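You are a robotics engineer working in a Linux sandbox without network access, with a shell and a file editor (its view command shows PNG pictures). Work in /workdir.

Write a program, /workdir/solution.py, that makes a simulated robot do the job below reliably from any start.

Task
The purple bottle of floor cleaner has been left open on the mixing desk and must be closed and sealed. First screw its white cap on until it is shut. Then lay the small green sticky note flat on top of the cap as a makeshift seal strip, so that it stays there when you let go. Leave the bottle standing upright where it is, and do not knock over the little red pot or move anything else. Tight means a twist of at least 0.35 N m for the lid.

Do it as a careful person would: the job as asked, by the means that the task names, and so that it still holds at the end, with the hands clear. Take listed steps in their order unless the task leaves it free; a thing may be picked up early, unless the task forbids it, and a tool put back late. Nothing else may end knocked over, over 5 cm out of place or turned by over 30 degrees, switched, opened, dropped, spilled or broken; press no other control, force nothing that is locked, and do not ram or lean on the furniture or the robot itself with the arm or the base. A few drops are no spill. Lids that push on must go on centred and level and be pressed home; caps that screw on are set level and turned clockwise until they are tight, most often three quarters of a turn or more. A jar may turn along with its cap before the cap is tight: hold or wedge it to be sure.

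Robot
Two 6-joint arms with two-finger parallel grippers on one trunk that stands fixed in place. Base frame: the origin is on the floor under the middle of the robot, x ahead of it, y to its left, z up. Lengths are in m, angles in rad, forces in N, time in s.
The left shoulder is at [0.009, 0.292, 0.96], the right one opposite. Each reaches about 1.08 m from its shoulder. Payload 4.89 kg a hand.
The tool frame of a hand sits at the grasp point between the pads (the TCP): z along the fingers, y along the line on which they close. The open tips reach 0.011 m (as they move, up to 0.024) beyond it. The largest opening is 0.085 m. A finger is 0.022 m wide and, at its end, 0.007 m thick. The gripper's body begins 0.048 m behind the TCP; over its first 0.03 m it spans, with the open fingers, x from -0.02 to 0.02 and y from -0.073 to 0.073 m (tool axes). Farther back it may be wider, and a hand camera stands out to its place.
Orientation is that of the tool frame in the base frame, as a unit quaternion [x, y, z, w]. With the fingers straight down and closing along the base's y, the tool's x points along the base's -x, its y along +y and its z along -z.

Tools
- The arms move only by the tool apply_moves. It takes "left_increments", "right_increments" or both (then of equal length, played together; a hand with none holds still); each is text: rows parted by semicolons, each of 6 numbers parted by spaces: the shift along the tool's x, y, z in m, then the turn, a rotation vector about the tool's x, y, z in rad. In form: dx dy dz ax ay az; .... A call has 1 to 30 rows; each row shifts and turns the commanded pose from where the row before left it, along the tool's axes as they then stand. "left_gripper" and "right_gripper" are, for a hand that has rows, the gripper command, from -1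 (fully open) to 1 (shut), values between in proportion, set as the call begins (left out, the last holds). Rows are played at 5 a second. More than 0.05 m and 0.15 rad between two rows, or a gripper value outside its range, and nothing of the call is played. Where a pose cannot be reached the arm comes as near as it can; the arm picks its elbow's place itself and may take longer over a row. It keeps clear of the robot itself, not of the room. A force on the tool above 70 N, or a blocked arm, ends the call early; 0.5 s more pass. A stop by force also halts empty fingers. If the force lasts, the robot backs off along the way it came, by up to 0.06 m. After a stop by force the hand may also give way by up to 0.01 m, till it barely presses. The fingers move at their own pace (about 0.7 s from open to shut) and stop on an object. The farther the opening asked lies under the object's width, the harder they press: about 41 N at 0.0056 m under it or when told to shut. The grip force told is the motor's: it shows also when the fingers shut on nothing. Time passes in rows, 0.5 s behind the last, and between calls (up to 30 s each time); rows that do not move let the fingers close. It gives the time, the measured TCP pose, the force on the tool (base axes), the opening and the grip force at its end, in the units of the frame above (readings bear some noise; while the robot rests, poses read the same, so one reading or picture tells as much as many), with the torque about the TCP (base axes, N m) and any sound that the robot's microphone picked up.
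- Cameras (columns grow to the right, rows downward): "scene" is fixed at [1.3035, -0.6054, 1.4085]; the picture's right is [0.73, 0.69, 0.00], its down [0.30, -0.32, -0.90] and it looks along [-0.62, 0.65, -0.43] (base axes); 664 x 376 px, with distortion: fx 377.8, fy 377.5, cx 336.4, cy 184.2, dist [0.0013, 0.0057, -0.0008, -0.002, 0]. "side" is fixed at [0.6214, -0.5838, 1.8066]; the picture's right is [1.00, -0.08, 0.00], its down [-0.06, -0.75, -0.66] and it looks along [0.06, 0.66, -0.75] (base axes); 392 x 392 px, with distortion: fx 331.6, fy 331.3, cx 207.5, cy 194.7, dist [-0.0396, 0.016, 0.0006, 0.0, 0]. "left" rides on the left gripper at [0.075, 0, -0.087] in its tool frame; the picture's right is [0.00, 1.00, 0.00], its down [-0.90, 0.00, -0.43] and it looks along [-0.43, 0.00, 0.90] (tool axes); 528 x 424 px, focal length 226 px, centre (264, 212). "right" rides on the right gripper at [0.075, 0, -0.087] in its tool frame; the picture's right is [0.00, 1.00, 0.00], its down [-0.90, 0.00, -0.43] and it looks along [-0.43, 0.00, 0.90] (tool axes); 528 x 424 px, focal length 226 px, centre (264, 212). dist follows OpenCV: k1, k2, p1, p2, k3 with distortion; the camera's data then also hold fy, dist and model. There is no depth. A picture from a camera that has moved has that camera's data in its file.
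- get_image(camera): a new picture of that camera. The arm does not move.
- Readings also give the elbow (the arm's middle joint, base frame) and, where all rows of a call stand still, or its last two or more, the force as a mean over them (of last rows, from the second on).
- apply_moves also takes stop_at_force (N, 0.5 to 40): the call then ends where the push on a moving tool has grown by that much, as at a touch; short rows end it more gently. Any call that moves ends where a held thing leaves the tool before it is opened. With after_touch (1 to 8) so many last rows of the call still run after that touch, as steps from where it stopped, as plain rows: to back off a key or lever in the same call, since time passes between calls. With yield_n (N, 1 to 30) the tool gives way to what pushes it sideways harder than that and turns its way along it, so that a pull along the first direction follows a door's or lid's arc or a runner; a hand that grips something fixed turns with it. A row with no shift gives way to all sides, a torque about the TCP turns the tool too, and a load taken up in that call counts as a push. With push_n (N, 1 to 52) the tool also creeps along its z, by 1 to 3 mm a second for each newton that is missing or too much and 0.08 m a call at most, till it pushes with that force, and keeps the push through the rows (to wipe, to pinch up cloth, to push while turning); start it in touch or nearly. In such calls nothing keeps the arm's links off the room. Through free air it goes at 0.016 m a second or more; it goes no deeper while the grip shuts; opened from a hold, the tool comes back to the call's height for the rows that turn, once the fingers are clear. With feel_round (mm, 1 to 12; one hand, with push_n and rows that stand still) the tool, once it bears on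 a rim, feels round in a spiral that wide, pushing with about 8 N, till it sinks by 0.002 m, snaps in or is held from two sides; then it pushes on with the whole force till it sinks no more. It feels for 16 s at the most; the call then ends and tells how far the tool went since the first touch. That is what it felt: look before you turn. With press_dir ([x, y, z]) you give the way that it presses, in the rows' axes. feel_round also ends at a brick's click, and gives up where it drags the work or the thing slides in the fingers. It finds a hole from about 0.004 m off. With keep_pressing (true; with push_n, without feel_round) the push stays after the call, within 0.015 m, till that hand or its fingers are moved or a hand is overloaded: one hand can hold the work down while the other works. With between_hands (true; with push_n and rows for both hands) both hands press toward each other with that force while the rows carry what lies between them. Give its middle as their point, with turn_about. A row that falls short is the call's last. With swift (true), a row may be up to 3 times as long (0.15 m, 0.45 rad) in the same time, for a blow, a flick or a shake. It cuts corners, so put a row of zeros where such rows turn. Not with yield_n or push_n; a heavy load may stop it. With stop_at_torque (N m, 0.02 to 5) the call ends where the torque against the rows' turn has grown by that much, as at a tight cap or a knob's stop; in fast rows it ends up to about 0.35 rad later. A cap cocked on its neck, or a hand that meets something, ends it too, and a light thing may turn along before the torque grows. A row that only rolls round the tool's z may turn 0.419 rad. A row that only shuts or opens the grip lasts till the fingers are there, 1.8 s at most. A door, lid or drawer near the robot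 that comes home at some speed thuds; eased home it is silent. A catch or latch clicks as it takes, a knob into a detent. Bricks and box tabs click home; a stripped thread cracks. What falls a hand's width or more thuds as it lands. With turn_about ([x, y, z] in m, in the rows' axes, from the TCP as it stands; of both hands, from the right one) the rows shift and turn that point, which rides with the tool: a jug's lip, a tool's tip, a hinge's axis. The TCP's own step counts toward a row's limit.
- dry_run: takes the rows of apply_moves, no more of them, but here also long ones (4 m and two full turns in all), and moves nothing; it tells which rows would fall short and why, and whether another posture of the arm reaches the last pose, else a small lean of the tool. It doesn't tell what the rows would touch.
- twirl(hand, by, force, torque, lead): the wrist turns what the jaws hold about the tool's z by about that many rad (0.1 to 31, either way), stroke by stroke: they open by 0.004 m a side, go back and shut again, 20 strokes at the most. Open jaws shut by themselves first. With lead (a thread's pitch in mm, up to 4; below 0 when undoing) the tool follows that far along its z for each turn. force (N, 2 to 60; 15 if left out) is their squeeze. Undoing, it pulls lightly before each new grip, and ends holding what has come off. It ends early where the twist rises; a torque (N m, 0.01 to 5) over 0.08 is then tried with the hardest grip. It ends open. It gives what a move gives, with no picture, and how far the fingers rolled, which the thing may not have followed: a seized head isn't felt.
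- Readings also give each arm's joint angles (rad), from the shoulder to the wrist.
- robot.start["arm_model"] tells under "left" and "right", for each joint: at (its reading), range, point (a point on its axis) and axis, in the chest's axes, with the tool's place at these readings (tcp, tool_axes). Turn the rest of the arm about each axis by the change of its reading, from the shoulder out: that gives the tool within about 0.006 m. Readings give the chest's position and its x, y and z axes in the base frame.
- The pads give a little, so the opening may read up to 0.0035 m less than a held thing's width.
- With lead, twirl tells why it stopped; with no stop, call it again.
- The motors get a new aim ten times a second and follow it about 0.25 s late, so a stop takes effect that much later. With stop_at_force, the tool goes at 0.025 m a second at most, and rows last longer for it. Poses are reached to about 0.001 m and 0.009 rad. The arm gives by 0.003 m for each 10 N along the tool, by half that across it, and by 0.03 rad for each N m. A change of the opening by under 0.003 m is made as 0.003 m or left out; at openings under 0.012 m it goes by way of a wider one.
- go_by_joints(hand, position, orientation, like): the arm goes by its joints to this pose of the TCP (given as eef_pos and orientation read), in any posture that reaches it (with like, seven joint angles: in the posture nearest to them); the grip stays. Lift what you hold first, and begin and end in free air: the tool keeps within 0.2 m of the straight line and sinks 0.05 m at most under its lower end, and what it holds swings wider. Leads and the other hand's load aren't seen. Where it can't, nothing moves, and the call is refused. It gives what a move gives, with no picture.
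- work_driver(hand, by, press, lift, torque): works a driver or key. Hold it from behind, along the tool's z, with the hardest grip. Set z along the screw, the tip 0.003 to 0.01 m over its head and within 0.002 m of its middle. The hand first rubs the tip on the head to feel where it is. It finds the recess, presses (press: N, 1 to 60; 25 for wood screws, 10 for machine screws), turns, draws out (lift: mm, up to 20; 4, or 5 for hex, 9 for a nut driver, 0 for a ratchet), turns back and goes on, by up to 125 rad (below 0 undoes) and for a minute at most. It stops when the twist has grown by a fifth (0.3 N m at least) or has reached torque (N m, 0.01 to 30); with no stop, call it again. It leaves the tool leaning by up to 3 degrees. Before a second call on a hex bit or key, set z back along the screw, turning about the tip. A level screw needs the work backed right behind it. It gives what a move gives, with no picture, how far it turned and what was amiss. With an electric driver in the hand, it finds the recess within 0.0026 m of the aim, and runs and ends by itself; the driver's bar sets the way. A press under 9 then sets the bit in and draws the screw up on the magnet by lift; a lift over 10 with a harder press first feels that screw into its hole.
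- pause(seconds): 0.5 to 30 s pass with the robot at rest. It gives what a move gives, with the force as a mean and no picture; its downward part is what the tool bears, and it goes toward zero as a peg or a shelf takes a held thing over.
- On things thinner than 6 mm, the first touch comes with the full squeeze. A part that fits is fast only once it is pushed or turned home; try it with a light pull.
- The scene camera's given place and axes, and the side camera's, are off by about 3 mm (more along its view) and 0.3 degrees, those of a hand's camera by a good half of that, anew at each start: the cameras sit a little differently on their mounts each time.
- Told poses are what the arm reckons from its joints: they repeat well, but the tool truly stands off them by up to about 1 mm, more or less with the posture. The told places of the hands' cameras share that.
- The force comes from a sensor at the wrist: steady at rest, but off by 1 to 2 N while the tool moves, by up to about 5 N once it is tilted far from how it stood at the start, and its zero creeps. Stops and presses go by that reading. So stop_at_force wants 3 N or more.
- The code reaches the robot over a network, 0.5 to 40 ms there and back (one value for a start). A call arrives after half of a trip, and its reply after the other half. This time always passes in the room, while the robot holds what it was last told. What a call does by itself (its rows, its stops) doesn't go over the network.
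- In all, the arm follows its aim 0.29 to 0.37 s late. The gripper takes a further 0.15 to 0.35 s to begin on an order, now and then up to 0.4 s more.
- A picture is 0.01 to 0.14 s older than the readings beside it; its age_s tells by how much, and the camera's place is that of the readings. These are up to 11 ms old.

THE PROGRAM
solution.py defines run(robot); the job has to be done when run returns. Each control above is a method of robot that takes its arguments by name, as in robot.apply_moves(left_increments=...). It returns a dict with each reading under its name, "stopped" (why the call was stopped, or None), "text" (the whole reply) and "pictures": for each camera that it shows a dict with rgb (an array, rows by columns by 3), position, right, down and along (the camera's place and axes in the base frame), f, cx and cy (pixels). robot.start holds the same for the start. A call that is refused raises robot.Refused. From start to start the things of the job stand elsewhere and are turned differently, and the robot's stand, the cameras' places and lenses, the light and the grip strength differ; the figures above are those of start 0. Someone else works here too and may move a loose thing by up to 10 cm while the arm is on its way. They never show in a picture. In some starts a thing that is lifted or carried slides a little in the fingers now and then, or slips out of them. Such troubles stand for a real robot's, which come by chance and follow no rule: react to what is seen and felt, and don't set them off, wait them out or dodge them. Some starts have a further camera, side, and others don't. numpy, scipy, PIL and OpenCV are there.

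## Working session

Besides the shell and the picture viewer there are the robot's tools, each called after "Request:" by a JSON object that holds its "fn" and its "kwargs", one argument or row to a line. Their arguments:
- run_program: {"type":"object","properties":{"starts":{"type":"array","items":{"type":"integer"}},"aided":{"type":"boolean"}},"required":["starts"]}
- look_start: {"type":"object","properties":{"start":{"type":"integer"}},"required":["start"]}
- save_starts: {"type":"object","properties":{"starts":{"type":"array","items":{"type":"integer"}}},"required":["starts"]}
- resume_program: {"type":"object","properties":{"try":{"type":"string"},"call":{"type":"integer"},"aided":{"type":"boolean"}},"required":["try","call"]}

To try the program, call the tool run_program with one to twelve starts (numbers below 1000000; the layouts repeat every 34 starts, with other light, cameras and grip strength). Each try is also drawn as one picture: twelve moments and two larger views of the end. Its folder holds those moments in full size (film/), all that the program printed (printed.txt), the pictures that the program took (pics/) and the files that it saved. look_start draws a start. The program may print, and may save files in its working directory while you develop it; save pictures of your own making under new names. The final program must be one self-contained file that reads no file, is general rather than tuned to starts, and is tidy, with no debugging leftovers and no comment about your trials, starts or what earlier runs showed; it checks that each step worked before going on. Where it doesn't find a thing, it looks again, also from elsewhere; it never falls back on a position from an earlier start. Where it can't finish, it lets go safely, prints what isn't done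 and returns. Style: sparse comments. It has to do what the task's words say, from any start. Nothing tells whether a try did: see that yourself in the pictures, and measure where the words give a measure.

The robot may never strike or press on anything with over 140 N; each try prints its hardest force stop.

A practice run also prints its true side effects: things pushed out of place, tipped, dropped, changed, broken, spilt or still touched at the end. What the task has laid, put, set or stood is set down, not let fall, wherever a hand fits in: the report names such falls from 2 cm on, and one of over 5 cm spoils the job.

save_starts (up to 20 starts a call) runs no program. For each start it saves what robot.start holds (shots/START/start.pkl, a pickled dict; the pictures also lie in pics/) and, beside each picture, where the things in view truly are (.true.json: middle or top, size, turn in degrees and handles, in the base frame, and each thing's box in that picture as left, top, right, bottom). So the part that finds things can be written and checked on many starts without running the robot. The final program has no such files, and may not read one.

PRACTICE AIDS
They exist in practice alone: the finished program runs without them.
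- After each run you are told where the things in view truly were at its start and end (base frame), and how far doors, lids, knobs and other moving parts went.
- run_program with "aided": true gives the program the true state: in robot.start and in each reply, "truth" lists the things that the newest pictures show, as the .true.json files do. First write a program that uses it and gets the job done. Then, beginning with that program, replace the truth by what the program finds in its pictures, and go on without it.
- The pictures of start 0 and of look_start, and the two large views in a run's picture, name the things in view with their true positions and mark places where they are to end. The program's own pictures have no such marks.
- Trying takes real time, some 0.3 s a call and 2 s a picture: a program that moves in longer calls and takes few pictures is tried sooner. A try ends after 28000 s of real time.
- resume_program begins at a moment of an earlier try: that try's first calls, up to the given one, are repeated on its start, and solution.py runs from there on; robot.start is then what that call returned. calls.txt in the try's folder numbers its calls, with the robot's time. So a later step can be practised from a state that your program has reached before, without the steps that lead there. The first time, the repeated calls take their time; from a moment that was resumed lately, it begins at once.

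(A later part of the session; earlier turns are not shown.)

Request:
{"fn": "run_program", "kwargs": {
  "starts": [299,274,272,280,288,303,275,297,302,287,279,285]
}}

```text
start 299: the program ran to its end; ended at 357 s after 223 calls; force stops 0; side effects: none; picture: runs/062_start299/film.png
truly, at the start (base frame, m): cleaner bottle middle [0.472, -0.484, 0.968], turned -168.0 degrees; sticky note middle [0.55, -0.39, 0.894], turned -90.0 degrees; lid middle [0.53, -0.73, 0.853], turned -90.0 degrees
truly, at the end (base frame, m): cleaner bottle middle [0.472, -0.483, 0.968], turned -167.0 degrees; sticky note middle [0.472, -0.484, 1.096], turned -70.0 degrees; lid middle [0.472, -0.483, 1.084], turned 8.0 degrees; earplug pot middle [0.551, -0.39, 0.869], turned -91.0 degrees; desk mat middle [0.582, -0.213, 0.842], turned -90.0 degrees; reverb fader middle [0.764, -0.315, 0.956], slid to 0.0249 (shut 0.0, open 0.085); backing fader middle [0.773, -0.288, 0.961], slid to 0.0351 (shut 0.0, open 0.085); master fader middle [0.778, -0.343, 0.964], slid to 0.0419 (shut 0.0, open 0.085); computer keyboard middle [0.562, -0.147, 0.851], turned -90.0 degrees; controller rewind button middle [0.77, -0.382, 0.956], slid to -0.0 (shut 0.0, open 0.003); vocal fader middle [0.778, -0.26, 0.964], slid to 0.0419 (shut 0.0, open 0.085); controller stop button middle [0.77, -0.41, 0.956], slid to -0.0 (shut 0.0, open 0.003); pad fader middle [0.775, -0.233, 0.962], slid to 0.0376 (shut 0.0, open 0.085); controller play button middle [0.77, -0.438, 0.956], slid to -0.0 (shut 0.0, open 0.003); keys fader middle [0.77, -0.205, 0.959], slid to 0.0317 (shut 0.0, open 0.085)
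truly, parts that move: reverb fader slides from 0 (shut) to 85 (open) mm: 25.5 at the start, 24.9 to 25.5 on the way, 24.9 at the end; backing fader slides from 0 (shut) to 85 (open) mm: 35.7 at the start, 35.1 to 35.7 on the way, 35.1 at the end; master fader slides from 0 (shut) to 85 (open) mm: 42.5 at the start, 41.9 to 42.5 on the way, 41.9 at the end; controller rewind button slides from 0 (shut) to 3 (open) mm: -0 at the start, -0 to -0 on the way, -0 at the end; controller stop button slides from 0 (shut) to 3 (open) mm: -0 at the start, -0 to -0 on the way, -0 at the end; controller play button slides from 0 (shut) to 3 (open) mm: -0 at the start, -0 to -0 on the way, -0 at the end; controller record button slides from 0 (shut) to 3 (open) mm: -0 at the start, -0 to -0 on the way, -0 at the end; jog wheel turns from 0 (shut) to 270 (open) degrees: 0 at the start, 0 to 0 on the way, 0 at the end
The cap is tight and the note lies on it.

start 274: the program ran to its end; ended at 807 s after 571 calls; force stops 0; side effects: none; picture: runs/062_start274/film.png
truly, at the start (base frame, m): cleaner bottle middle [1.015, 0.039, 0.968], turned 40.0 degrees; sticky note middle [0.806, 0.113, 0.894], turned -45.0 degrees; lid middle [1.032, -0.141, 0.853], turned -45.0 degrees
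truly, at the end (base frame, m): cleaner bottle middle [0.998, 0.042, 0.968], turned -32.0 degrees; sticky note middle [0.999, 0.043, 1.096], turned -29.0 degrees; lid middle [0.998, 0.042, 1.083], turned -17.0 degrees; controller play button middle [0.996, 0.236, 0.956], slid to -0.0 (shut 0.0, open 0.003); controller stop button middle [0.976, 0.256, 0.956], slid to -0.0 (shut 0.0, open 0.003); controller record button middle [1.016, 0.216, 0.956], slid to -0.0 (shut 0.0, open 0.003); controller rewind button middle [0.956, 0.275, 0.956], slid to -0.0 (shut 0.0, open 0.003); jog wheel middle [1.025, 0.27, 0.986], turned to 0.0 degrees (shut 0.0, open 270.0); master fader middle [0.933, 0.308, 0.964], slid to 0.0409 (shut 0.0, open 0.085); reverb fader middle [0.904, 0.317, 0.955], slid to 0.0239 (shut 0.0, open 0.085); controller click button middle [1.054, 0.299, 1.007], slid to -0.0 (shut 0.0, open 0.003); controller loop button middle [1.034, 0.319, 1.007], slid to -0.0 (shut 0.0, open 0.003); controller bounce button middle [1.074, 0.279, 1.007], slid to -0.0 (shut 0.0, open 0.003); backing fader middle [0.89, 0.343, 0.96], slid to 0.0341 (shut 0.0, open 0.085); master mute button middle [0.984, 0.359, 1.003], slid to -0.0 (shut 0.0, open 0.003); earplug pot middle [0.806, 0.115, 0.869], turned -45.0 degrees
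truly, parts that move: controller play button slides from 0 (shut) to 3 (open) mm: -0 at the start, -0 to -0 on the way, -0 at the end; jog wheel turns from 0 (shut) to 270 (open) degrees: 0 at the start, 0 to 0 on the way, 0 at the end; master fader slides from 0 (shut) to 85 (open) mm: 42.5 at the start, 40.9 to 42.5 on the way, 40.9 at the end; reverb fader slides from 0 (shut) to 85 (open) mm: 25.5 at the start, 23.9 to 25.5 on the way, 23.9 at the end; controller click button slides from 0 (shut) to 3 (open) mm: -0 at the start, -0 to -0 on the way, -0 at the end; controller bounce button slides from 0 (shut) to 3 (open) mm: -0 at the start, -0 to -0 on the way, -0 at the end; controller loop button slides from 0 (shut) to 3 (open) mm: -0 at the start, -0 to -0 on the way, -0 at the end; backing fader slides from 0 (shut) to 85 (open) mm: 35.7 at the start, 34.1 to 35.7 on the way, 34.1 at the end
Setback: the right hand stopped in row 6 (right hand): the held thing left the tool; the commanded pose is now the measured one
The cap is tight and the note lies on it.

start 272: the program ran to its end; ended at 356 s after 239 calls; force stops 0; side effects: none; picture: runs/062_start272/film.png
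truly, at the start (base frame, m): cleaner bottle middle [0.987, 0.063, 0.968], turned 92.0 degrees; sticky note middle [0.806, 0.113, 0.894], turned -45.0 degrees; lid middle [1.032, -0.141, 0.853], turned -45.0 degrees
truly, at the end (base frame, m): cleaner bottle middle [0.991, 0.057, 0.968], turned 113.0 degrees; sticky note middle [0.991, 0.056, 1.096], turned -28.0 degrees; lid middle [0.991, 0.057, 1.084], turned 69.0 degrees; controller stop button middle [0.976, 0.255, 0.956], slid to -0.0 (shut 0.0, open 0.003); controller play button middle [0.996, 0.236, 0.956], slid to -0.0 (shut 0.0, open 0.003); controller rewind button middle [0.956, 0.275, 0.956], slid to -0.0 (shut 0.0, open 0.003); controller record button middle [1.016, 0.216, 0.956], slid to -0.0 (shut 0.0, open 0.003); master fader middle [0.934, 0.309, 0.964], slid to 0.0419 (shut 0.0, open 0.085); jog wheel middle [1.025, 0.269, 0.986], turned to 0.0 degrees (shut 0.0, open 270.0); reverb fader middle [0.904, 0.318, 0.956], slid to 0.0249 (shut 0.0, open 0.085); backing fader middle [0.891, 0.344, 0.961], slid to 0.0351 (shut 0.0, open 0.085); controller loop button middle [1.034, 0.318, 1.007], slid to -0.0 (shut 0.0, open 0.003); controller click button middle [1.054, 0.298, 1.007], slid to -0.0 (shut 0.0, open 0.003); controller bounce button middle [1.074, 0.279, 1.007], slid to -0.0 (shut 0.0, open 0.003); master mute button middle [0.984, 0.359, 1.003], slid to -0.0 (shut 0.0, open 0.003); reverb mute button middle [0.964, 0.378, 1.003], slid to -0.0 (shut 0.0, open 0.003)
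truly, parts that move: controller rewind button slides from 0 (shut) to 3 (open) mm: -0 at the start, -0 to -0 on the way, -0 at the end; controller stop button slides from 0 (shut) to 3 (open) mm: -0 at the start, -0 to -0 on the way, -0 at the end; master fader slides from 0 (shut) to 85 (open) mm: 42.5 at the start, 41.9 to 42.5 on the way, 41.9 at the end; controller play button slides from 0 (shut) to 3 (open) mm: -0 at the start, -0 to -0 on the way, -0 at the end; jog wheel turns from 0 (shut) to 270 (open) degrees: 0 at the start, 0 to 0 on the way, 0 at the end; reverb fader slides from 0 (shut) to 85 (open) mm: 25.5 at the start, 24.9 to 25.5 on the way, 24.9 at the end; controller record button slides from 0 (shut) to 3 (open) mm: -0 at the start, -0 to -0 on the way, -0 at the end; backing fader slides from 0 (shut) to 85 (open) mm: 35.7 at the start, 35.1 to 35.7 on the way, 35.1 at the end
The cap is tight and the note lies on it.

start 280: the program ran to its end; ended at 365 s after 224 calls; force stops 0; side effects: none; picture: runs/062_start280/film.png
truly, at the start (base frame, m): cleaner bottle middle [0.88, -0.034, 0.968], turned 32.0 degrees; sticky note middle [0.735, 0.113, 0.894], turned -45.0 degrees; lid middle [0.962, -0.141, 0.853], turned -45.0 degrees; computer keyboard middle [0.572, 0.293, 0.851], turned -45.0 degrees; desk mat middle [0.633, 0.261, 0.842], turned -45.0 degrees; earplug pot middle [0.735, 0.113, 0.869], turned -45.0 degrees
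truly, at the end (base frame, m): cleaner bottle middle [0.877, -0.033, 0.968], turned 29.0 degrees; sticky note middle [0.877, -0.033, 1.096], turned -37.0 degrees; lid middle [0.877, -0.033, 1.084], turned 57.0 degrees; earplug pot middle [0.734, 0.115, 0.869], turned -45.0 degrees; controller play button middle [0.925, 0.235, 0.956], slid to -0.0 (shut 0.0, open 0.003); controller stop button middle [0.905, 0.255, 0.956], slid to -0.0 (shut 0.0, open 0.003); controller record button middle [0.945, 0.215, 0.956], slid to -0.0 (shut 0.0, open 0.003); controller rewind button middle [0.886, 0.275, 0.956], slid to -0.0 (shut 0.0, open 0.003); master fader middle [0.863, 0.308, 0.964], slid to 0.0418 (shut 0.0, open 0.085); jog wheel middle [0.955, 0.269, 0.986], turned to 0.0 degrees (shut 0.0, open 270.0); reverb fader middle [0.834, 0.318, 0.956], slid to 0.0248 (shut 0.0, open 0.085); backing fader middle [0.82, 0.343, 0.961], slid to 0.035 (shut 0.0, open 0.085); controller click button middle [0.984, 0.298, 1.007], slid to -0.0 (shut 0.0, open 0.003); controller bounce button middle [1.003, 0.278, 1.007], slid to -0.0 (shut 0.0, open 0.003); controller loop button middle [0.964, 0.318, 1.007], slid to -0.0 (shut 0.0, open 0.003); vocal fader middle [0.805, 0.367, 0.964], slid to 0.0418 (shut 0.0, open 0.085)
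truly, parts that move: controller play button slides from 0 (shut) to 3 (open) mm: -0 at the start, -0 to -0 on the way, -0 at the end; controller stop button slides from 0 (shut) to 3 (open) mm: -0 at the start, -0 to -0 on the way, -0 at the end; controller record button slides from 0 (shut) to 3 (open) mm: -0 at the start, -0 to -0 on the way, -0 at the end; controller rewind button slides from 0 (shut) to 3 (open) mm: -0 at the start, -0 to -0 on the way, -0 at the end; master fader slides from 0 (shut) to 85 (open) mm: 42.5 at the start, 41.8 to 42.5 on the way, 41.8 at the end; jog wheel turns from 0 (shut) to 270 (open) degrees: 0 at the start, 0 to 0 on the way, 0 at the end; reverb fader slides from 0 (shut) to 85 (open) mm: 25.5 at the start, 24.8 to 25.5 on the way, 24.8 at the end; backing fader slides from 0 (shut) to 85 (open) mm: 35.7 at the start, 35 to 35.7 on the way, 35 at the end
Setback: the right hand stopped in row 6 (right hand): the held thing left the tool; the commanded pose is now the measured one
The cap is tight and the note lies on it.

start 288: the program ran to its end; ended at 331 s after 221 calls; force stops 0; side effects: none; picture: runs/062_start288/film.png
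truly, at the start (base frame, m): cleaner bottle middle [0.946, 0.102, 0.968], turned 22.0 degrees; sticky note middle [0.771, 0.149, 0.894], turned -45.0 degrees; lid middle [0.997, -0.106, 0.853], turned -45.0 degrees
truly, at the end (base frame, m): cleaner bottle middle [0.948, 0.101, 0.968], turned 7.0 degrees; sticky note middle [0.948, 0.101, 1.096], turned -26.0 degrees; lid middle [0.948, 0.101, 1.084], turned 39.0 degrees; controller stop button middle [0.941, 0.291, 0.956], slid to -0.0 (shut 0.0, open 0.003); controller rewind button middle [0.921, 0.311, 0.956], slid to -0.0 (shut 0.0, open 0.003); controller play button middle [0.96, 0.271, 0.956], slid to -0.0 (shut 0.0, open 0.003); master fader middle [0.899, 0.344, 0.964], slid to 0.0419 (shut 0.0, open 0.085); jog wheel middle [0.99, 0.305, 0.986], turned to 0.0 degrees (shut 0.0, open 270.0); controller record button middle [0.98, 0.251, 0.956], slid to -0.0 (shut 0.0, open 0.003); reverb fader middle [0.869, 0.353, 0.956], slid to 0.0249 (shut 0.0, open 0.085); backing fader middle [0.856, 0.379, 0.961], slid to 0.0351 (shut 0.0, open 0.085); controller loop button middle [0.999, 0.354, 1.007], slid to -0.0 (shut 0.0, open 0.003); controller click button middle [1.019, 0.334, 1.007], slid to -0.0 (shut 0.0, open 0.003); master mute button middle [0.949, 0.394, 1.003], slid to -0.0 (shut 0.0, open 0.003); controller bounce button middle [1.039, 0.314, 1.007], slid to -0.0 (shut 0.0, open 0.003); vocal fader middle [0.84, 0.402, 0.964], slid to 0.0419 (shut 0.0, open 0.085)
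truly, parts that move: controller rewind button slides from 0 (shut) to 3 (open) mm: -0 at the start, -0 to -0 on the way, -0 at the end; controller stop button slides from 0 (shut) to 3 (open) mm: -0 at the start, -0 to -0 on the way, -0 at the end; master fader slides from 0 (shut) to 85 (open) mm: 42.5 at the start, 41.9 to 42.5 on the way, 41.9 at the end; controller play button slides from 0 (shut) to 3 (open) mm: -0 at the start, -0 to -0 on the way, -0 at the end; reverb fader slides from 0 (shut) to 85 (open) mm: 25.5 at the start, 24.9 to 25.5 on the way, 24.9 at the end; jog wheel turns from 0 (shut) to 270 (open) degrees: 0 at the start, 0 to 0 on the way, 0 at the end; controller record button slides from 0 (shut) to 3 (open) mm: -0 at the start, -0 to -0 on the way, -0 at the end; backing fader slides from 0 (shut) to 85 (open) mm: 35.7 at the start, 35.1 to 35.7 on the way, 35.1 at the end
The cap is tight and the note lies on it.

start 303: the program ran to its end; ended at 353 s after 219 calls; force stops 0; side effects: none; picture: runs/062_start303/film.png
truly, at the start (base frame, m): cleaner bottle middle [0.923, 0.063, 0.968], turned -149.0 degrees; sticky note middle [0.7, 0.149, 0.894], turned -45.0 degrees; lid middle [0.926, -0.106, 0.853], turned -45.0 degrees; computer keyboard middle [0.537, 0.329, 0.851], turned -45.0 degrees; desk mat middle [0.597, 0.296, 0.842], turned -45.0 degrees
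truly, at the end (base frame, m): cleaner bottle middle [0.929, 0.059, 0.968], turned -175.0 degrees; sticky note middle [0.929, 0.059, 1.096], turned -31.0 degrees; lid middle [0.929, 0.06, 1.084], turned 24.0 degrees; controller record button middle [0.91, 0.251, 0.956], slid to -0.0 (shut 0.0, open 0.003); controller play button middle [0.89, 0.271, 0.956], slid to -0.0 (shut 0.0, open 0.003); jog wheel middle [0.919, 0.305, 0.986], turned to 0.0 degrees (shut 0.0, open 270.0); controller stop button middle [0.87, 0.291, 0.956], slid to -0.0 (shut 0.0, open 0.003); controller rewind button middle [0.85, 0.311, 0.956], slid to -0.0 (shut 0.0, open 0.003); controller bounce button middle [0.968, 0.314, 1.007], slid to -0.0 (shut 0.0, open 0.003); controller click button middle [0.948, 0.334, 1.007], slid to -0.0 (shut 0.0, open 0.003); master fader middle [0.828, 0.344, 0.964], slid to 0.0419 (shut 0.0, open 0.085); controller loop button middle [0.928, 0.354, 1.007], slid to -0.0 (shut 0.0, open 0.003); controller undo button middle [0.986, 0.332, 1.023], slid to -0.0 (shut 0.0, open 0.003); controller mark button middle [0.966, 0.352, 1.023], slid to -0.0 (shut 0.0, open 0.003); reverb fader middle [0.798, 0.353, 0.956], slid to 0.0249 (shut 0.0, open 0.085); controller save button middle [0.947, 0.372, 1.023], slid to -0.0 (shut 0.0, open 0.003)
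truly, parts that move: controller play button slides from 0 (shut) to 3 (open) mm: -0 at the start, -0 to -0 on the way, -0 at the end; controller record button slides from 0 (shut) to 3 (open) mm: -0 at the start, -0 to -0 on the way, -0 at the end; controller stop button slides from 0 (shut) to 3 (open) mm: -0 at the start, -0 to -0 on the way, -0 at the end; jog wheel turns from 0 (shut) to 270 (open) degrees: 0 at the start, 0 to 0 on the way, 0 at the end; controller rewind button slides from 0 (shut) to 3 (open) mm: -0 at the start, -0 to -0 on the way, -0 at the end; master fader slides from 0 (shut) to 85 (open) mm: 42.5 at the start, 41.9 to 42.5 on the way, 41.9 at the end; controller bounce button slides from 0 (shut) to 3 (open) mm: -0 at the start, -0 to -0 on the way, -0 at the end; controller click button slides from 0 (shut) to 3 (open) mm: -0 at the start, -0 to -0 on the way, -0 at the end
The cap is tight and the note lies on it.

start 275: the program ran to its end; ended at 286 s after 188 calls; force stops 0; side effects: none; picture: runs/062_start275/film.png
truly, at the start (base frame, m): cleaner bottle middle [0.804, 0.019, 0.968], turned -143.0 degrees; sticky note middle [0.735, 0.113, 0.894], turned -45.0 degrees; lid middle [0.962, -0.141, 0.853], turned -45.0 degrees; computer keyboard middle [0.572, 0.294, 0.851], turned -45.0 degrees
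truly, at the end (base frame, m): cleaner bottle middle [0.803, 0.02, 0.968], turned -148.0 degrees; sticky note middle [0.802, 0.02, 1.096], turned -36.0 degrees; lid middle [0.803, 0.02, 1.084], turned 53.0 degrees; earplug pot middle [0.734, 0.114, 0.869], turned -45.0 degrees; reverb fader middle [0.834, 0.318, 0.956], slid to 0.025 (shut 0.0, open 0.085); master fader middle [0.863, 0.309, 0.965], slid to 0.042 (shut 0.0, open 0.085); controller rewind button middle [0.885, 0.275, 0.956], slid to -0.0 (shut 0.0, open 0.003); backing fader middle [0.82, 0.344, 0.961], slid to 0.0352 (shut 0.0, open 0.085); controller stop button middle [0.905, 0.255, 0.956], slid to -0.0 (shut 0.0, open 0.003); vocal fader middle [0.805, 0.367, 0.965], slid to 0.042 (shut 0.0, open 0.085); controller play button middle [0.925, 0.236, 0.956], slid to -0.0 (shut 0.0, open 0.003); pad fader middle [0.783, 0.384, 0.962], slid to 0.0378 (shut 0.0, open 0.085); controller record button middle [0.945, 0.216, 0.956], slid to -0.0 (shut 0.0, open 0.003); keys fader middle [0.76, 0.4, 0.959], slid to 0.0318 (shut 0.0, open 0.085); jog wheel middle [0.954, 0.269, 0.986], turned to 0.0 degrees (shut 0.0, open 270.0); master mute button middle [0.913, 0.359, 1.003], slid to -0.0 (shut 0.0, open 0.003)
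truly, parts that move: reverb fader slides from 0 (shut) to 85 (open) mm: 25.5 at the start, 25 to 25.5 on the way, 25 at the end; master fader slides from 0 (shut) to 85 (open) mm: 42.5 at the start, 42 to 42.5 on the way, 42 at the end; controller rewind button slides from 0 (shut) to 3 (open) mm: -0 at the start, -0 to -0 on the way, -0 at the end; backing fader slides from 0 (shut) to 85 (open) mm: 35.7 at the start, 35.2 to 35.7 on the way, 35.2 at the end; controller stop button slides from 0 (shut) to 3 (open) mm: -0 at the start, -0 to -0 on the way, -0 at the end; controller play button slides from 0 (shut) to 3 (open) mm: -0 at the start, -0 to -0 on the way, -0 at the end; vocal fader slides from 0 (shut) to 85 (open) mm: 42.5 at the start, 42 to 42.5 on the way, 42 at the end; controller record button slides from 0 (shut) to 3 (open) mm: -0 at the start, -0 to -0 on the way, -0 at the end
The cap is tight and the note lies on it.

start 297: the program ran to its end; ended at 365 s after 223 calls; force stops 0; side effects: none; picture: runs/062_start297/film.png
truly, at the start (base frame, m): cleaner bottle middle [0.893, 0.042, 0.968], turned -84.0 degrees; sticky note middle [0.771, 0.078, 0.894], turned -45.0 degrees; lid middle [0.997, -0.177, 0.853], turned -45.0 degrees; computer keyboard middle [0.607, 0.258, 0.851], turned -45.0 degrees
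truly, at the end (base frame, m): cleaner bottle middle [0.894, 0.04, 0.968], turned -59.0 degrees; sticky note middle [0.887, 0.04, 1.096], turned -32.0 degrees; lid middle [0.894, 0.04, 1.084], turned 91.0 degrees; reverb fader middle [0.869, 0.282, 0.956], slid to 0.0248 (shut 0.0, open 0.085); master fader middle [0.899, 0.273, 0.964], slid to 0.0418 (shut 0.0, open 0.085); controller rewind button middle [0.921, 0.239, 0.956], slid to -0.0 (shut 0.0, open 0.003); backing fader middle [0.856, 0.308, 0.961], slid to 0.035 (shut 0.0, open 0.085); controller stop button middle [0.941, 0.22, 0.956], slid to -0.0 (shut 0.0, open 0.003); vocal fader middle [0.84, 0.331, 0.964], slid to 0.0418 (shut 0.0, open 0.085); controller play button middle [0.961, 0.2, 0.956], slid to -0.0 (shut 0.0, open 0.003); jog wheel middle [0.99, 0.234, 0.986], turned to 0.0 degrees (shut 0.0, open 270.0); pad fader middle [0.818, 0.348, 0.962], slid to 0.0376 (shut 0.0, open 0.085); controller record button middle [0.98, 0.18, 0.956], slid to -0.0 (shut 0.0, open 0.003); master mute button middle [0.949, 0.323, 1.003], slid to -0.0 (shut 0.0, open 0.003); reverb mute button middle [0.929, 0.343, 1.003], slid to -0.0 (shut 0.0, open 0.003); earplug pot middle [0.773, 0.077, 0.869], turned -45.0 degrees
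truly, parts that move: reverb fader slides from 0 (shut) to 85 (open) mm: 25.5 at the start, 24.8 to 25.5 on the way, 24.8 at the end; master fader slides from 0 (shut) to 85 (open) mm: 42.5 at the start, 41.8 to 42.5 on the way, 41.8 at the end; backing fader slides from 0 (shut) to 85 (open) mm: 35.7 at the start, 35 to 35.7 on the way, 35 at the end; controller rewind button slides from 0 (shut) to 3 (open) mm: -0 at the start, -0 to -0 on the way, -0 at the end; vocal fader slides from 0 (shut) to 85 (open) mm: 42.5 at the start, 41.8 to 42.5 on the way, 41.8 at the end; controller stop button slides from 0 (shut) to 3 (open) mm: -0 at the start, -0 to -0 on the way, -0 at the end; pad fader slides from 0 (shut) to 85 (open) mm: 38.2 at the start, 37.6 to 38.2 on the way, 37.6 at the end; controller play button slides from 0 (shut) to 3 (open) mm: -0 at the start, -0 to -0 on the way, -0 at the end
The cap is tight and the note lies on it.

start 302: the program ran to its end; ended at 313 s after 200 calls; force stops 0; side effects: none; picture: runs/062_start302/film.png
truly, at the start (base frame, m): cleaner bottle middle [0.889, -0.109, 0.968], turned 22.0 degrees; sticky note middle [0.771, 0.078, 0.894], turned -45.0 degrees; lid middle [0.997, -0.176, 0.853], turned -45.0 degrees; computer keyboard middle [0.607, 0.258, 0.851], turned -45.0 degrees; desk mat middle [0.668, 0.226, 0.842], turned -45.0 degrees
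truly, at the end (base frame, m): cleaner bottle middle [0.886, -0.106, 0.968], turned 15.0 degrees; sticky note middle [0.884, -0.108, 1.096], turned -40.0 degrees; lid middle [0.886, -0.107, 1.083], turned 47.0 degrees; earplug pot middle [0.77, 0.079, 0.869], turned -45.0 degrees; controller play button middle [0.96, 0.2, 0.956], slid to -0.0 (shut 0.0, open 0.003); controller record button middle [0.98, 0.18, 0.956], slid to -0.0 (shut 0.0, open 0.003); controller stop button middle [0.941, 0.22, 0.956], slid to -0.0 (shut 0.0, open 0.003); controller rewind button middle [0.921, 0.24, 0.956], slid to -0.0 (shut 0.0, open 0.003); master fader middle [0.899, 0.273, 0.965], slid to 0.0419 (shut 0.0, open 0.085); jog wheel middle [0.99, 0.234, 0.986], turned to 0.0 degrees (shut 0.0, open 270.0); reverb fader middle [0.869, 0.283, 0.956], slid to 0.0249 (shut 0.0, open 0.085); backing fader middle [0.856, 0.308, 0.961], slid to 0.0351 (shut 0.0, open 0.085); controller click button middle [1.019, 0.263, 1.007], slid to -0.0 (shut 0.0, open 0.003); controller bounce button middle [1.039, 0.243, 1.007], slid to -0.0 (shut 0.0, open 0.003); controller loop button middle [0.999, 0.283, 1.007], slid to -0.0 (shut 0.0, open 0.003); vocal fader middle [0.84, 0.332, 0.965], slid to 0.0419 (shut 0.0, open 0.085)
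truly, parts that move: controller play button slides from 0 (shut) to 3 (open) mm: -0 at the start, -0 to -0 on the way, -0 at the end; controller record button slides from 0 (shut) to 3 (open) mm: -0 at the start, -0 to -0 on the way, -0 at the end; controller stop button slides from 0 (shut) to 3 (open) mm: -0 at the start, -0 to -0 on the way, -0 at the end; controller rewind button slides from 0 (shut) to 3 (open) mm: -0 at the start, -0 to -0 on the way, -0 at the end; master fader slides from 0 (shut) to 85 (open) mm: 42.5 at the start, 41.9 to 42.5 on the way, 41.9 at the end; jog wheel turns from 0 (shut) to 270 (open) degrees: 0 at the start, 0 to 0 on the way, 0 at the end; reverb fader slides from 0 (shut) to 85 (open) mm: 25.5 at the start, 24.9 to 25.5 on the way, 24.9 at the end; backing fader slides from 0 (shut) to 85 (open) mm: 35.7 at the start, 35.1 to 35.7 on the way, 35.1 at the end
The cap is tight and the note lies on it.

start 287: the program ran to its end; ended at 311 s after 199 calls; force stops 0; side effects: none; picture: runs/062_start287/film.png
truly, at the start (base frame, m): cleaner bottle middle [0.96, -0.056, 0.968], turned -142.0 degrees; sticky note middle [0.806, 0.113, 0.894], turned -45.0 degrees; lid middle [1.032, -0.141, 0.853], turned -45.0 degrees
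truly, at the end (base frame, m): cleaner bottle middle [0.963, -0.059, 0.968], turned -146.0 degrees; sticky note middle [0.961, -0.058, 1.096], turned -35.0 degrees; lid middle [0.963, -0.059, 1.084], turned 61.0 degrees; earplug pot middle [0.808, 0.112, 0.869], turned -45.0 degrees; controller record button middle [1.016, 0.216, 0.956], slid to -0.0 (shut 0.0, open 0.003); controller play button middle [0.996, 0.236, 0.956], slid to -0.0 (shut 0.0, open 0.003); controller stop button middle [0.976, 0.255, 0.956], slid to -0.0 (shut 0.0, open 0.003); controller rewind button middle [0.956, 0.275, 0.956], slid to -0.0 (shut 0.0, open 0.003); jog wheel middle [1.025, 0.269, 0.986], turned to 0.0 degrees (shut 0.0, open 270.0); master fader middle [0.934, 0.309, 0.965], slid to 0.042 (shut 0.0, open 0.085); reverb fader middle [0.904, 0.318, 0.956], slid to 0.025 (shut 0.0, open 0.085); controller bounce button middle [1.074, 0.279, 1.007], slid to -0.0 (shut 0.0, open 0.003); controller click button middle [1.054, 0.298, 1.007], slid to -0.0 (shut 0.0, open 0.003); controller loop button middle [1.034, 0.318, 1.007], slid to -0.0 (shut 0.0, open 0.003); backing fader middle [0.891, 0.344, 0.961], slid to 0.0352 (shut 0.0, open 0.085); controller undo button middle [1.092, 0.297, 1.023], slid to -0.0 (shut 0.0, open 0.003)
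truly, parts that move: controller record button slides from 0 (shut) to 3 (open) mm: -0 at the start, -0 to -0 on the way, -0 at the end; controller play button slides from 0 (shut) to 3 (open) mm: -0 at the start, -0 to -0 on the way, -0 at the end; controller stop button slides from 0 (shut) to 3 (open) mm: -0 at the start, -0 to -0 on the way, -0 at the end; controller rewind button slides from 0 (shut) to 3 (open) mm: -0 at the start, -0 to -0 on the way, -0 at the end; jog wheel turns from 0 (shut) to 270 (open) degrees: 0 at the start, 0 to 0 on the way, 0 at the end; master fader slides from 0 (shut) to 85 (open) mm: 42.5 at the start, 42 to 42.5 on the way, 42 at the end; reverb fader slides from 0 (shut) to 85 (open) mm: 25.5 at the start, 25 to 25.5 on the way, 25 at the end; controller bounce button slides from 0 (shut) to 3 (open) mm: -0 at the start, -0 to -0 on the way, -0 at the end
The cap is tight and the note lies on it.

start 279: the program ran to its end; ended at 328 s after 206 calls; force stops 0; side effects: none; picture: runs/062_start279/film.png
truly, at the start (base frame, m): cleaner bottle middle [0.895, 0.163, 0.968], turned -146.0 degrees; sticky note middle [0.806, 0.113, 0.894], turned -45.0 degrees; lid middle [1.032, -0.141, 0.853], turned -45.0 degrees; computer keyboard middle [0.643, 0.294, 0.851], turned -45.0 degrees; hat fader middle [0.71, 0.512, 0.956], slid to 0.0255 (shut 0.0, open 0.085); computer mouse middle [0.459, 0.488, 0.861], turned -45.0 degrees; snare fader middle [0.698, 0.54, 0.963], slid to 0.0382 (shut 0.0, open 0.085); tom fader middle [0.737, 0.501, 0.963], slid to 0.0382 (shut 0.0, open 0.085); overhead fader middle [0.754, 0.479, 0.96], slid to 0.034 (shut 0.0, open 0.085); kick fader middle [0.677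, 0.558, 0.961], slid to 0.0357 (shut 0.0, open 0.085); room fader middle [0.775, 0.46, 0.961], slid to 0.0357 (shut 0.0, open 0.085); bass fader middle [0.798, 0.445, 0.965], slid to 0.0425 (shut 0.0, open 0.085)
truly, at the end (base frame, m): cleaner bottle middle [0.894, 0.164, 0.968], turned -168.0 degrees; sticky note middle [0.896, 0.163, 1.096], turned -24.0 degrees; lid middle [0.894, 0.164, 1.084], turned 42.0 degrees; backing fader middle [0.891, 0.344, 0.961], slid to 0.0351 (shut 0.0, open 0.085); vocal fader middle [0.876, 0.367, 0.965], slid to 0.0419 (shut 0.0, open 0.085); pad fader middle [0.853, 0.384, 0.962], slid to 0.0377 (shut 0.0, open 0.085); reverb fader middle [0.904, 0.318, 0.956], slid to 0.0249 (shut 0.0, open 0.085); keys fader middle [0.83, 0.4, 0.959], slid to 0.0317 (shut 0.0, open 0.085); master fader middle [0.934, 0.309, 0.964], slid to 0.0419 (shut 0.0, open 0.085); guitar fader middle [0.812, 0.42, 0.96], slid to 0.0334 (shut 0.0, open 0.085); vocal mute button middle [0.926, 0.417, 1.003], slid to -0.0 (shut 0.0, open 0.003); backing mute button middle [0.945, 0.398, 1.003], slid to -0.0 (shut 0.0, open 0.003); controller rewind button middle [0.956, 0.275, 0.956], slid to -0.0 (shut 0.0, open 0.003); bass fader middle [0.798, 0.445, 0.965], slid to 0.0419 (shut 0.0, open 0.085); pad mute button middle [0.906, 0.437, 1.003], slid to -0.0 (shut 0.0, open 0.003); reverb mute button middle [0.964, 0.378, 1.003], slid to -0.0 (shut 0.0, open 0.003)
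truly, parts that move: hat fader slides from 0 (shut) to 85 (open) mm: 25.5 at the start, 25 to 25.5 on the way, 25 at the end; snare fader slides from 0 (shut) to 85 (open) mm: 38.2 at the start, 37.7 to 38.2 on the way, 37.7 at the end; tom fader slides from 0 (shut) to 85 (open) mm: 38.2 at the start, 37.7 to 38.2 on the way, 37.7 at the end; overhead fader slides from 0 (shut) to 85 (open) mm: 34 at the start, 33.5 to 34 on the way, 33.5 at the end; kick fader slides from 0 (shut) to 85 (open) mm: 35.7 at the start, 35.2 to 35.7 on the way, 35.2 at the end; room fader slides from 0 (shut) to 85 (open) mm: 35.7 at the start, 35.2 to 35.7 on the way, 35.2 at the end; bass fader slides from 0 (shut) to 85 (open) mm: 42.5 at the start, 41.9 to 42.5 on the way, 41.9 at the end; guitar fader slides from 0 (shut) to 85 (open) mm: 34 at the start, 33.4 to 34 on the way, 33.4 at the end
The cap is tight and the note lies on it.

start 285: the program ran to its end; ended at 397 s after 249 calls; force stops 0; side effects: none; picture: runs/062_start285/film.png
truly, at the start (base frame, m): cleaner bottle middle [0.795, 0.026, 0.968], turned 52.0 degrees; sticky note middle [0.735, 0.113, 0.894], turned -45.0 degrees; lid middle [0.962, -0.141, 0.853], turned -45.0 degrees
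truly, at the end (base frame, m): cleaner bottle middle [0.791, 0.03, 0.968], turned 51.0 degrees; sticky note middle [0.792, 0.029, 1.096], turned -34.0 degrees; lid middle [0.791, 0.03, 1.084], turned 72.0 degrees; earplug pot middle [0.734, 0.115, 0.869], turned -45.0 degrees; reverb fader middle [0.833, 0.318, 0.956], slid to 0.0248 (shut 0.0, open 0.085); master fader middle [0.863, 0.309, 0.964], slid to 0.0418 (shut 0.0, open 0.085); backing fader middle [0.82, 0.343, 0.961], slid to 0.035 (shut 0.0, open 0.085); controller rewind button middle [0.885, 0.275, 0.956], slid to -0.0 (shut 0.0, open 0.003); vocal fader middle [0.805, 0.367, 0.964], slid to 0.0418 (shut 0.0, open 0.085); controller stop button middle [0.905, 0.255, 0.956], slid to -0.0 (shut 0.0, open 0.003); pad fader middle [0.783, 0.384, 0.962], slid to 0.0376 (shut 0.0, open 0.085); controller play button middle [0.925, 0.236, 0.956], slid to -0.0 (shut 0.0, open 0.003); keys fader middle [0.76, 0.4, 0.959], slid to 0.0316 (shut 0.0, open 0.085); controller record button middle [0.945, 0.216, 0.956], slid to -0.0 (shut 0.0, open 0.003); jog wheel middle [0.955, 0.269, 0.986], turned to 0.0 degrees (shut 0.0, open 270.0); desk mat middle [0.632, 0.262, 0.842], turned -45.0 degrees
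truly, parts that move: reverb fader slides from 0 (shut) to 85 (open) mm: 25.5 at the start, 24.8 to 25.5 on the way, 24.8 at the end; master fader slides from 0 (shut) to 85 (open) mm: 42.5 at the start, 41.8 to 42.5 on the way, 41.8 at the end; controller rewind button slides from 0 (shut) to 3 (open) mm: -0 at the start, -0 to -0 on the way, -0 at the end; backing fader slides from 0 (shut) to 85 (open) mm: 35.7 at the start, 35 to 35.7 on the way, 35 at the end; controller stop button slides from 0 (shut) to 3 (open) mm: -0 at the start, -0 to -0 on the way, -0 at the end; vocal fader slides from 0 (shut) to 85 (open) mm: 42.5 at the start, 41.8 to 42.5 on the way, 41.8 at the end; controller play button slides from 0 (shut) to 3 (open) mm: -0 at the start, -0 to -0 on the way, -0 at the end; pad fader slides from 0 (shut) to 85 (open) mm: 38.2 at the start, 37.6 to 38.2 on the way, 37.6 at the end
Setback: the right hand stopped in row 6 (right hand): the held thing left the tool; the commanded pose is now the measured one
The cap is tight and the note lies on it.
```

```bash
cd /workdir; cp -r src src_062; python ends.py 062; for r in runs/*_start206 runs/*_start36 runs/*_start70 runs/*_start2 runs/062_start274; do echo $r $(tail -1 $r/calls.txt) $(grep -c get_image $r/calls.txt); done; awk '/get_image/{printf "%d ", $1-p; p=$1}' runs/062_start274/calls.txt; echo; awk '/get_image/{printf "%d ", $1-p; p=$1}' runs/055_start206/calls.txt; cat ends.py
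```

```text
runs/055_start206 329 465.1 s apply_moves 43
runs/056_start206 283 398.2 s apply_moves 36
runs/061_start206 502 663.5 s apply_moves 57
runs/035_start36 288 482.6 s apply_moves 39
runs/040_start70 476 638.6 s apply_moves 66
runs/013_start2 213 329.6 s get_image 28
runs/015_start2 65 74.6 s apply_moves 24
runs/016_start2 33 44.6 s get_image 10
runs/020_start2 38 37.2 s get_image 16
runs/021_start2 40 55.9 s get_image 16
runs/022_start2 170 243.1 s apply_moves 30
runs/023_start2 228 300.9 s get_image 56
runs/031_start2 53 76.7 s apply_moves 6
runs/062_start274 571 807.1 s apply_moves 75
3 3 4 2 13 2 6 2 11 2 6 4 2 7 4 7 8 8 8 8 8 8 8 8 8 8 8 8 8 8 8 8 8 8 8 8 8 8 8 8 8 8 8 8 8 8 8 10 8 8 8 8 8 8 8 9 20 9 9 9 9 9 8 25 8 18 2 5 2 4 2 12 2 5 11 
3 3 4 2 11 2 9 2 10 5 5 10 12 10 11 9 9 9 9 9 9 9 9 9 9 9 11 9 9 9 9 9 9 20 2 5 2 4 2 12 2 5 11 import cv2,glob,numpy as np,sys
ims=[]
for d in sorted(glob.glob(f'runs/{sys.argv[1]}_*')):
    f=sorted(glob.glob(d+'/pics/*.png'))[-1]; a=cv2.imread(f)[90:330,144:384].copy()
    cv2.putText(a,d[-3:],(4,18),0,0.6,(0,255,255),2); ims.append(a)
cv2.imwrite('v/k.png',np.vstack([np.hstack(ims[:6]),np.hstack(ims[6:])]))
```

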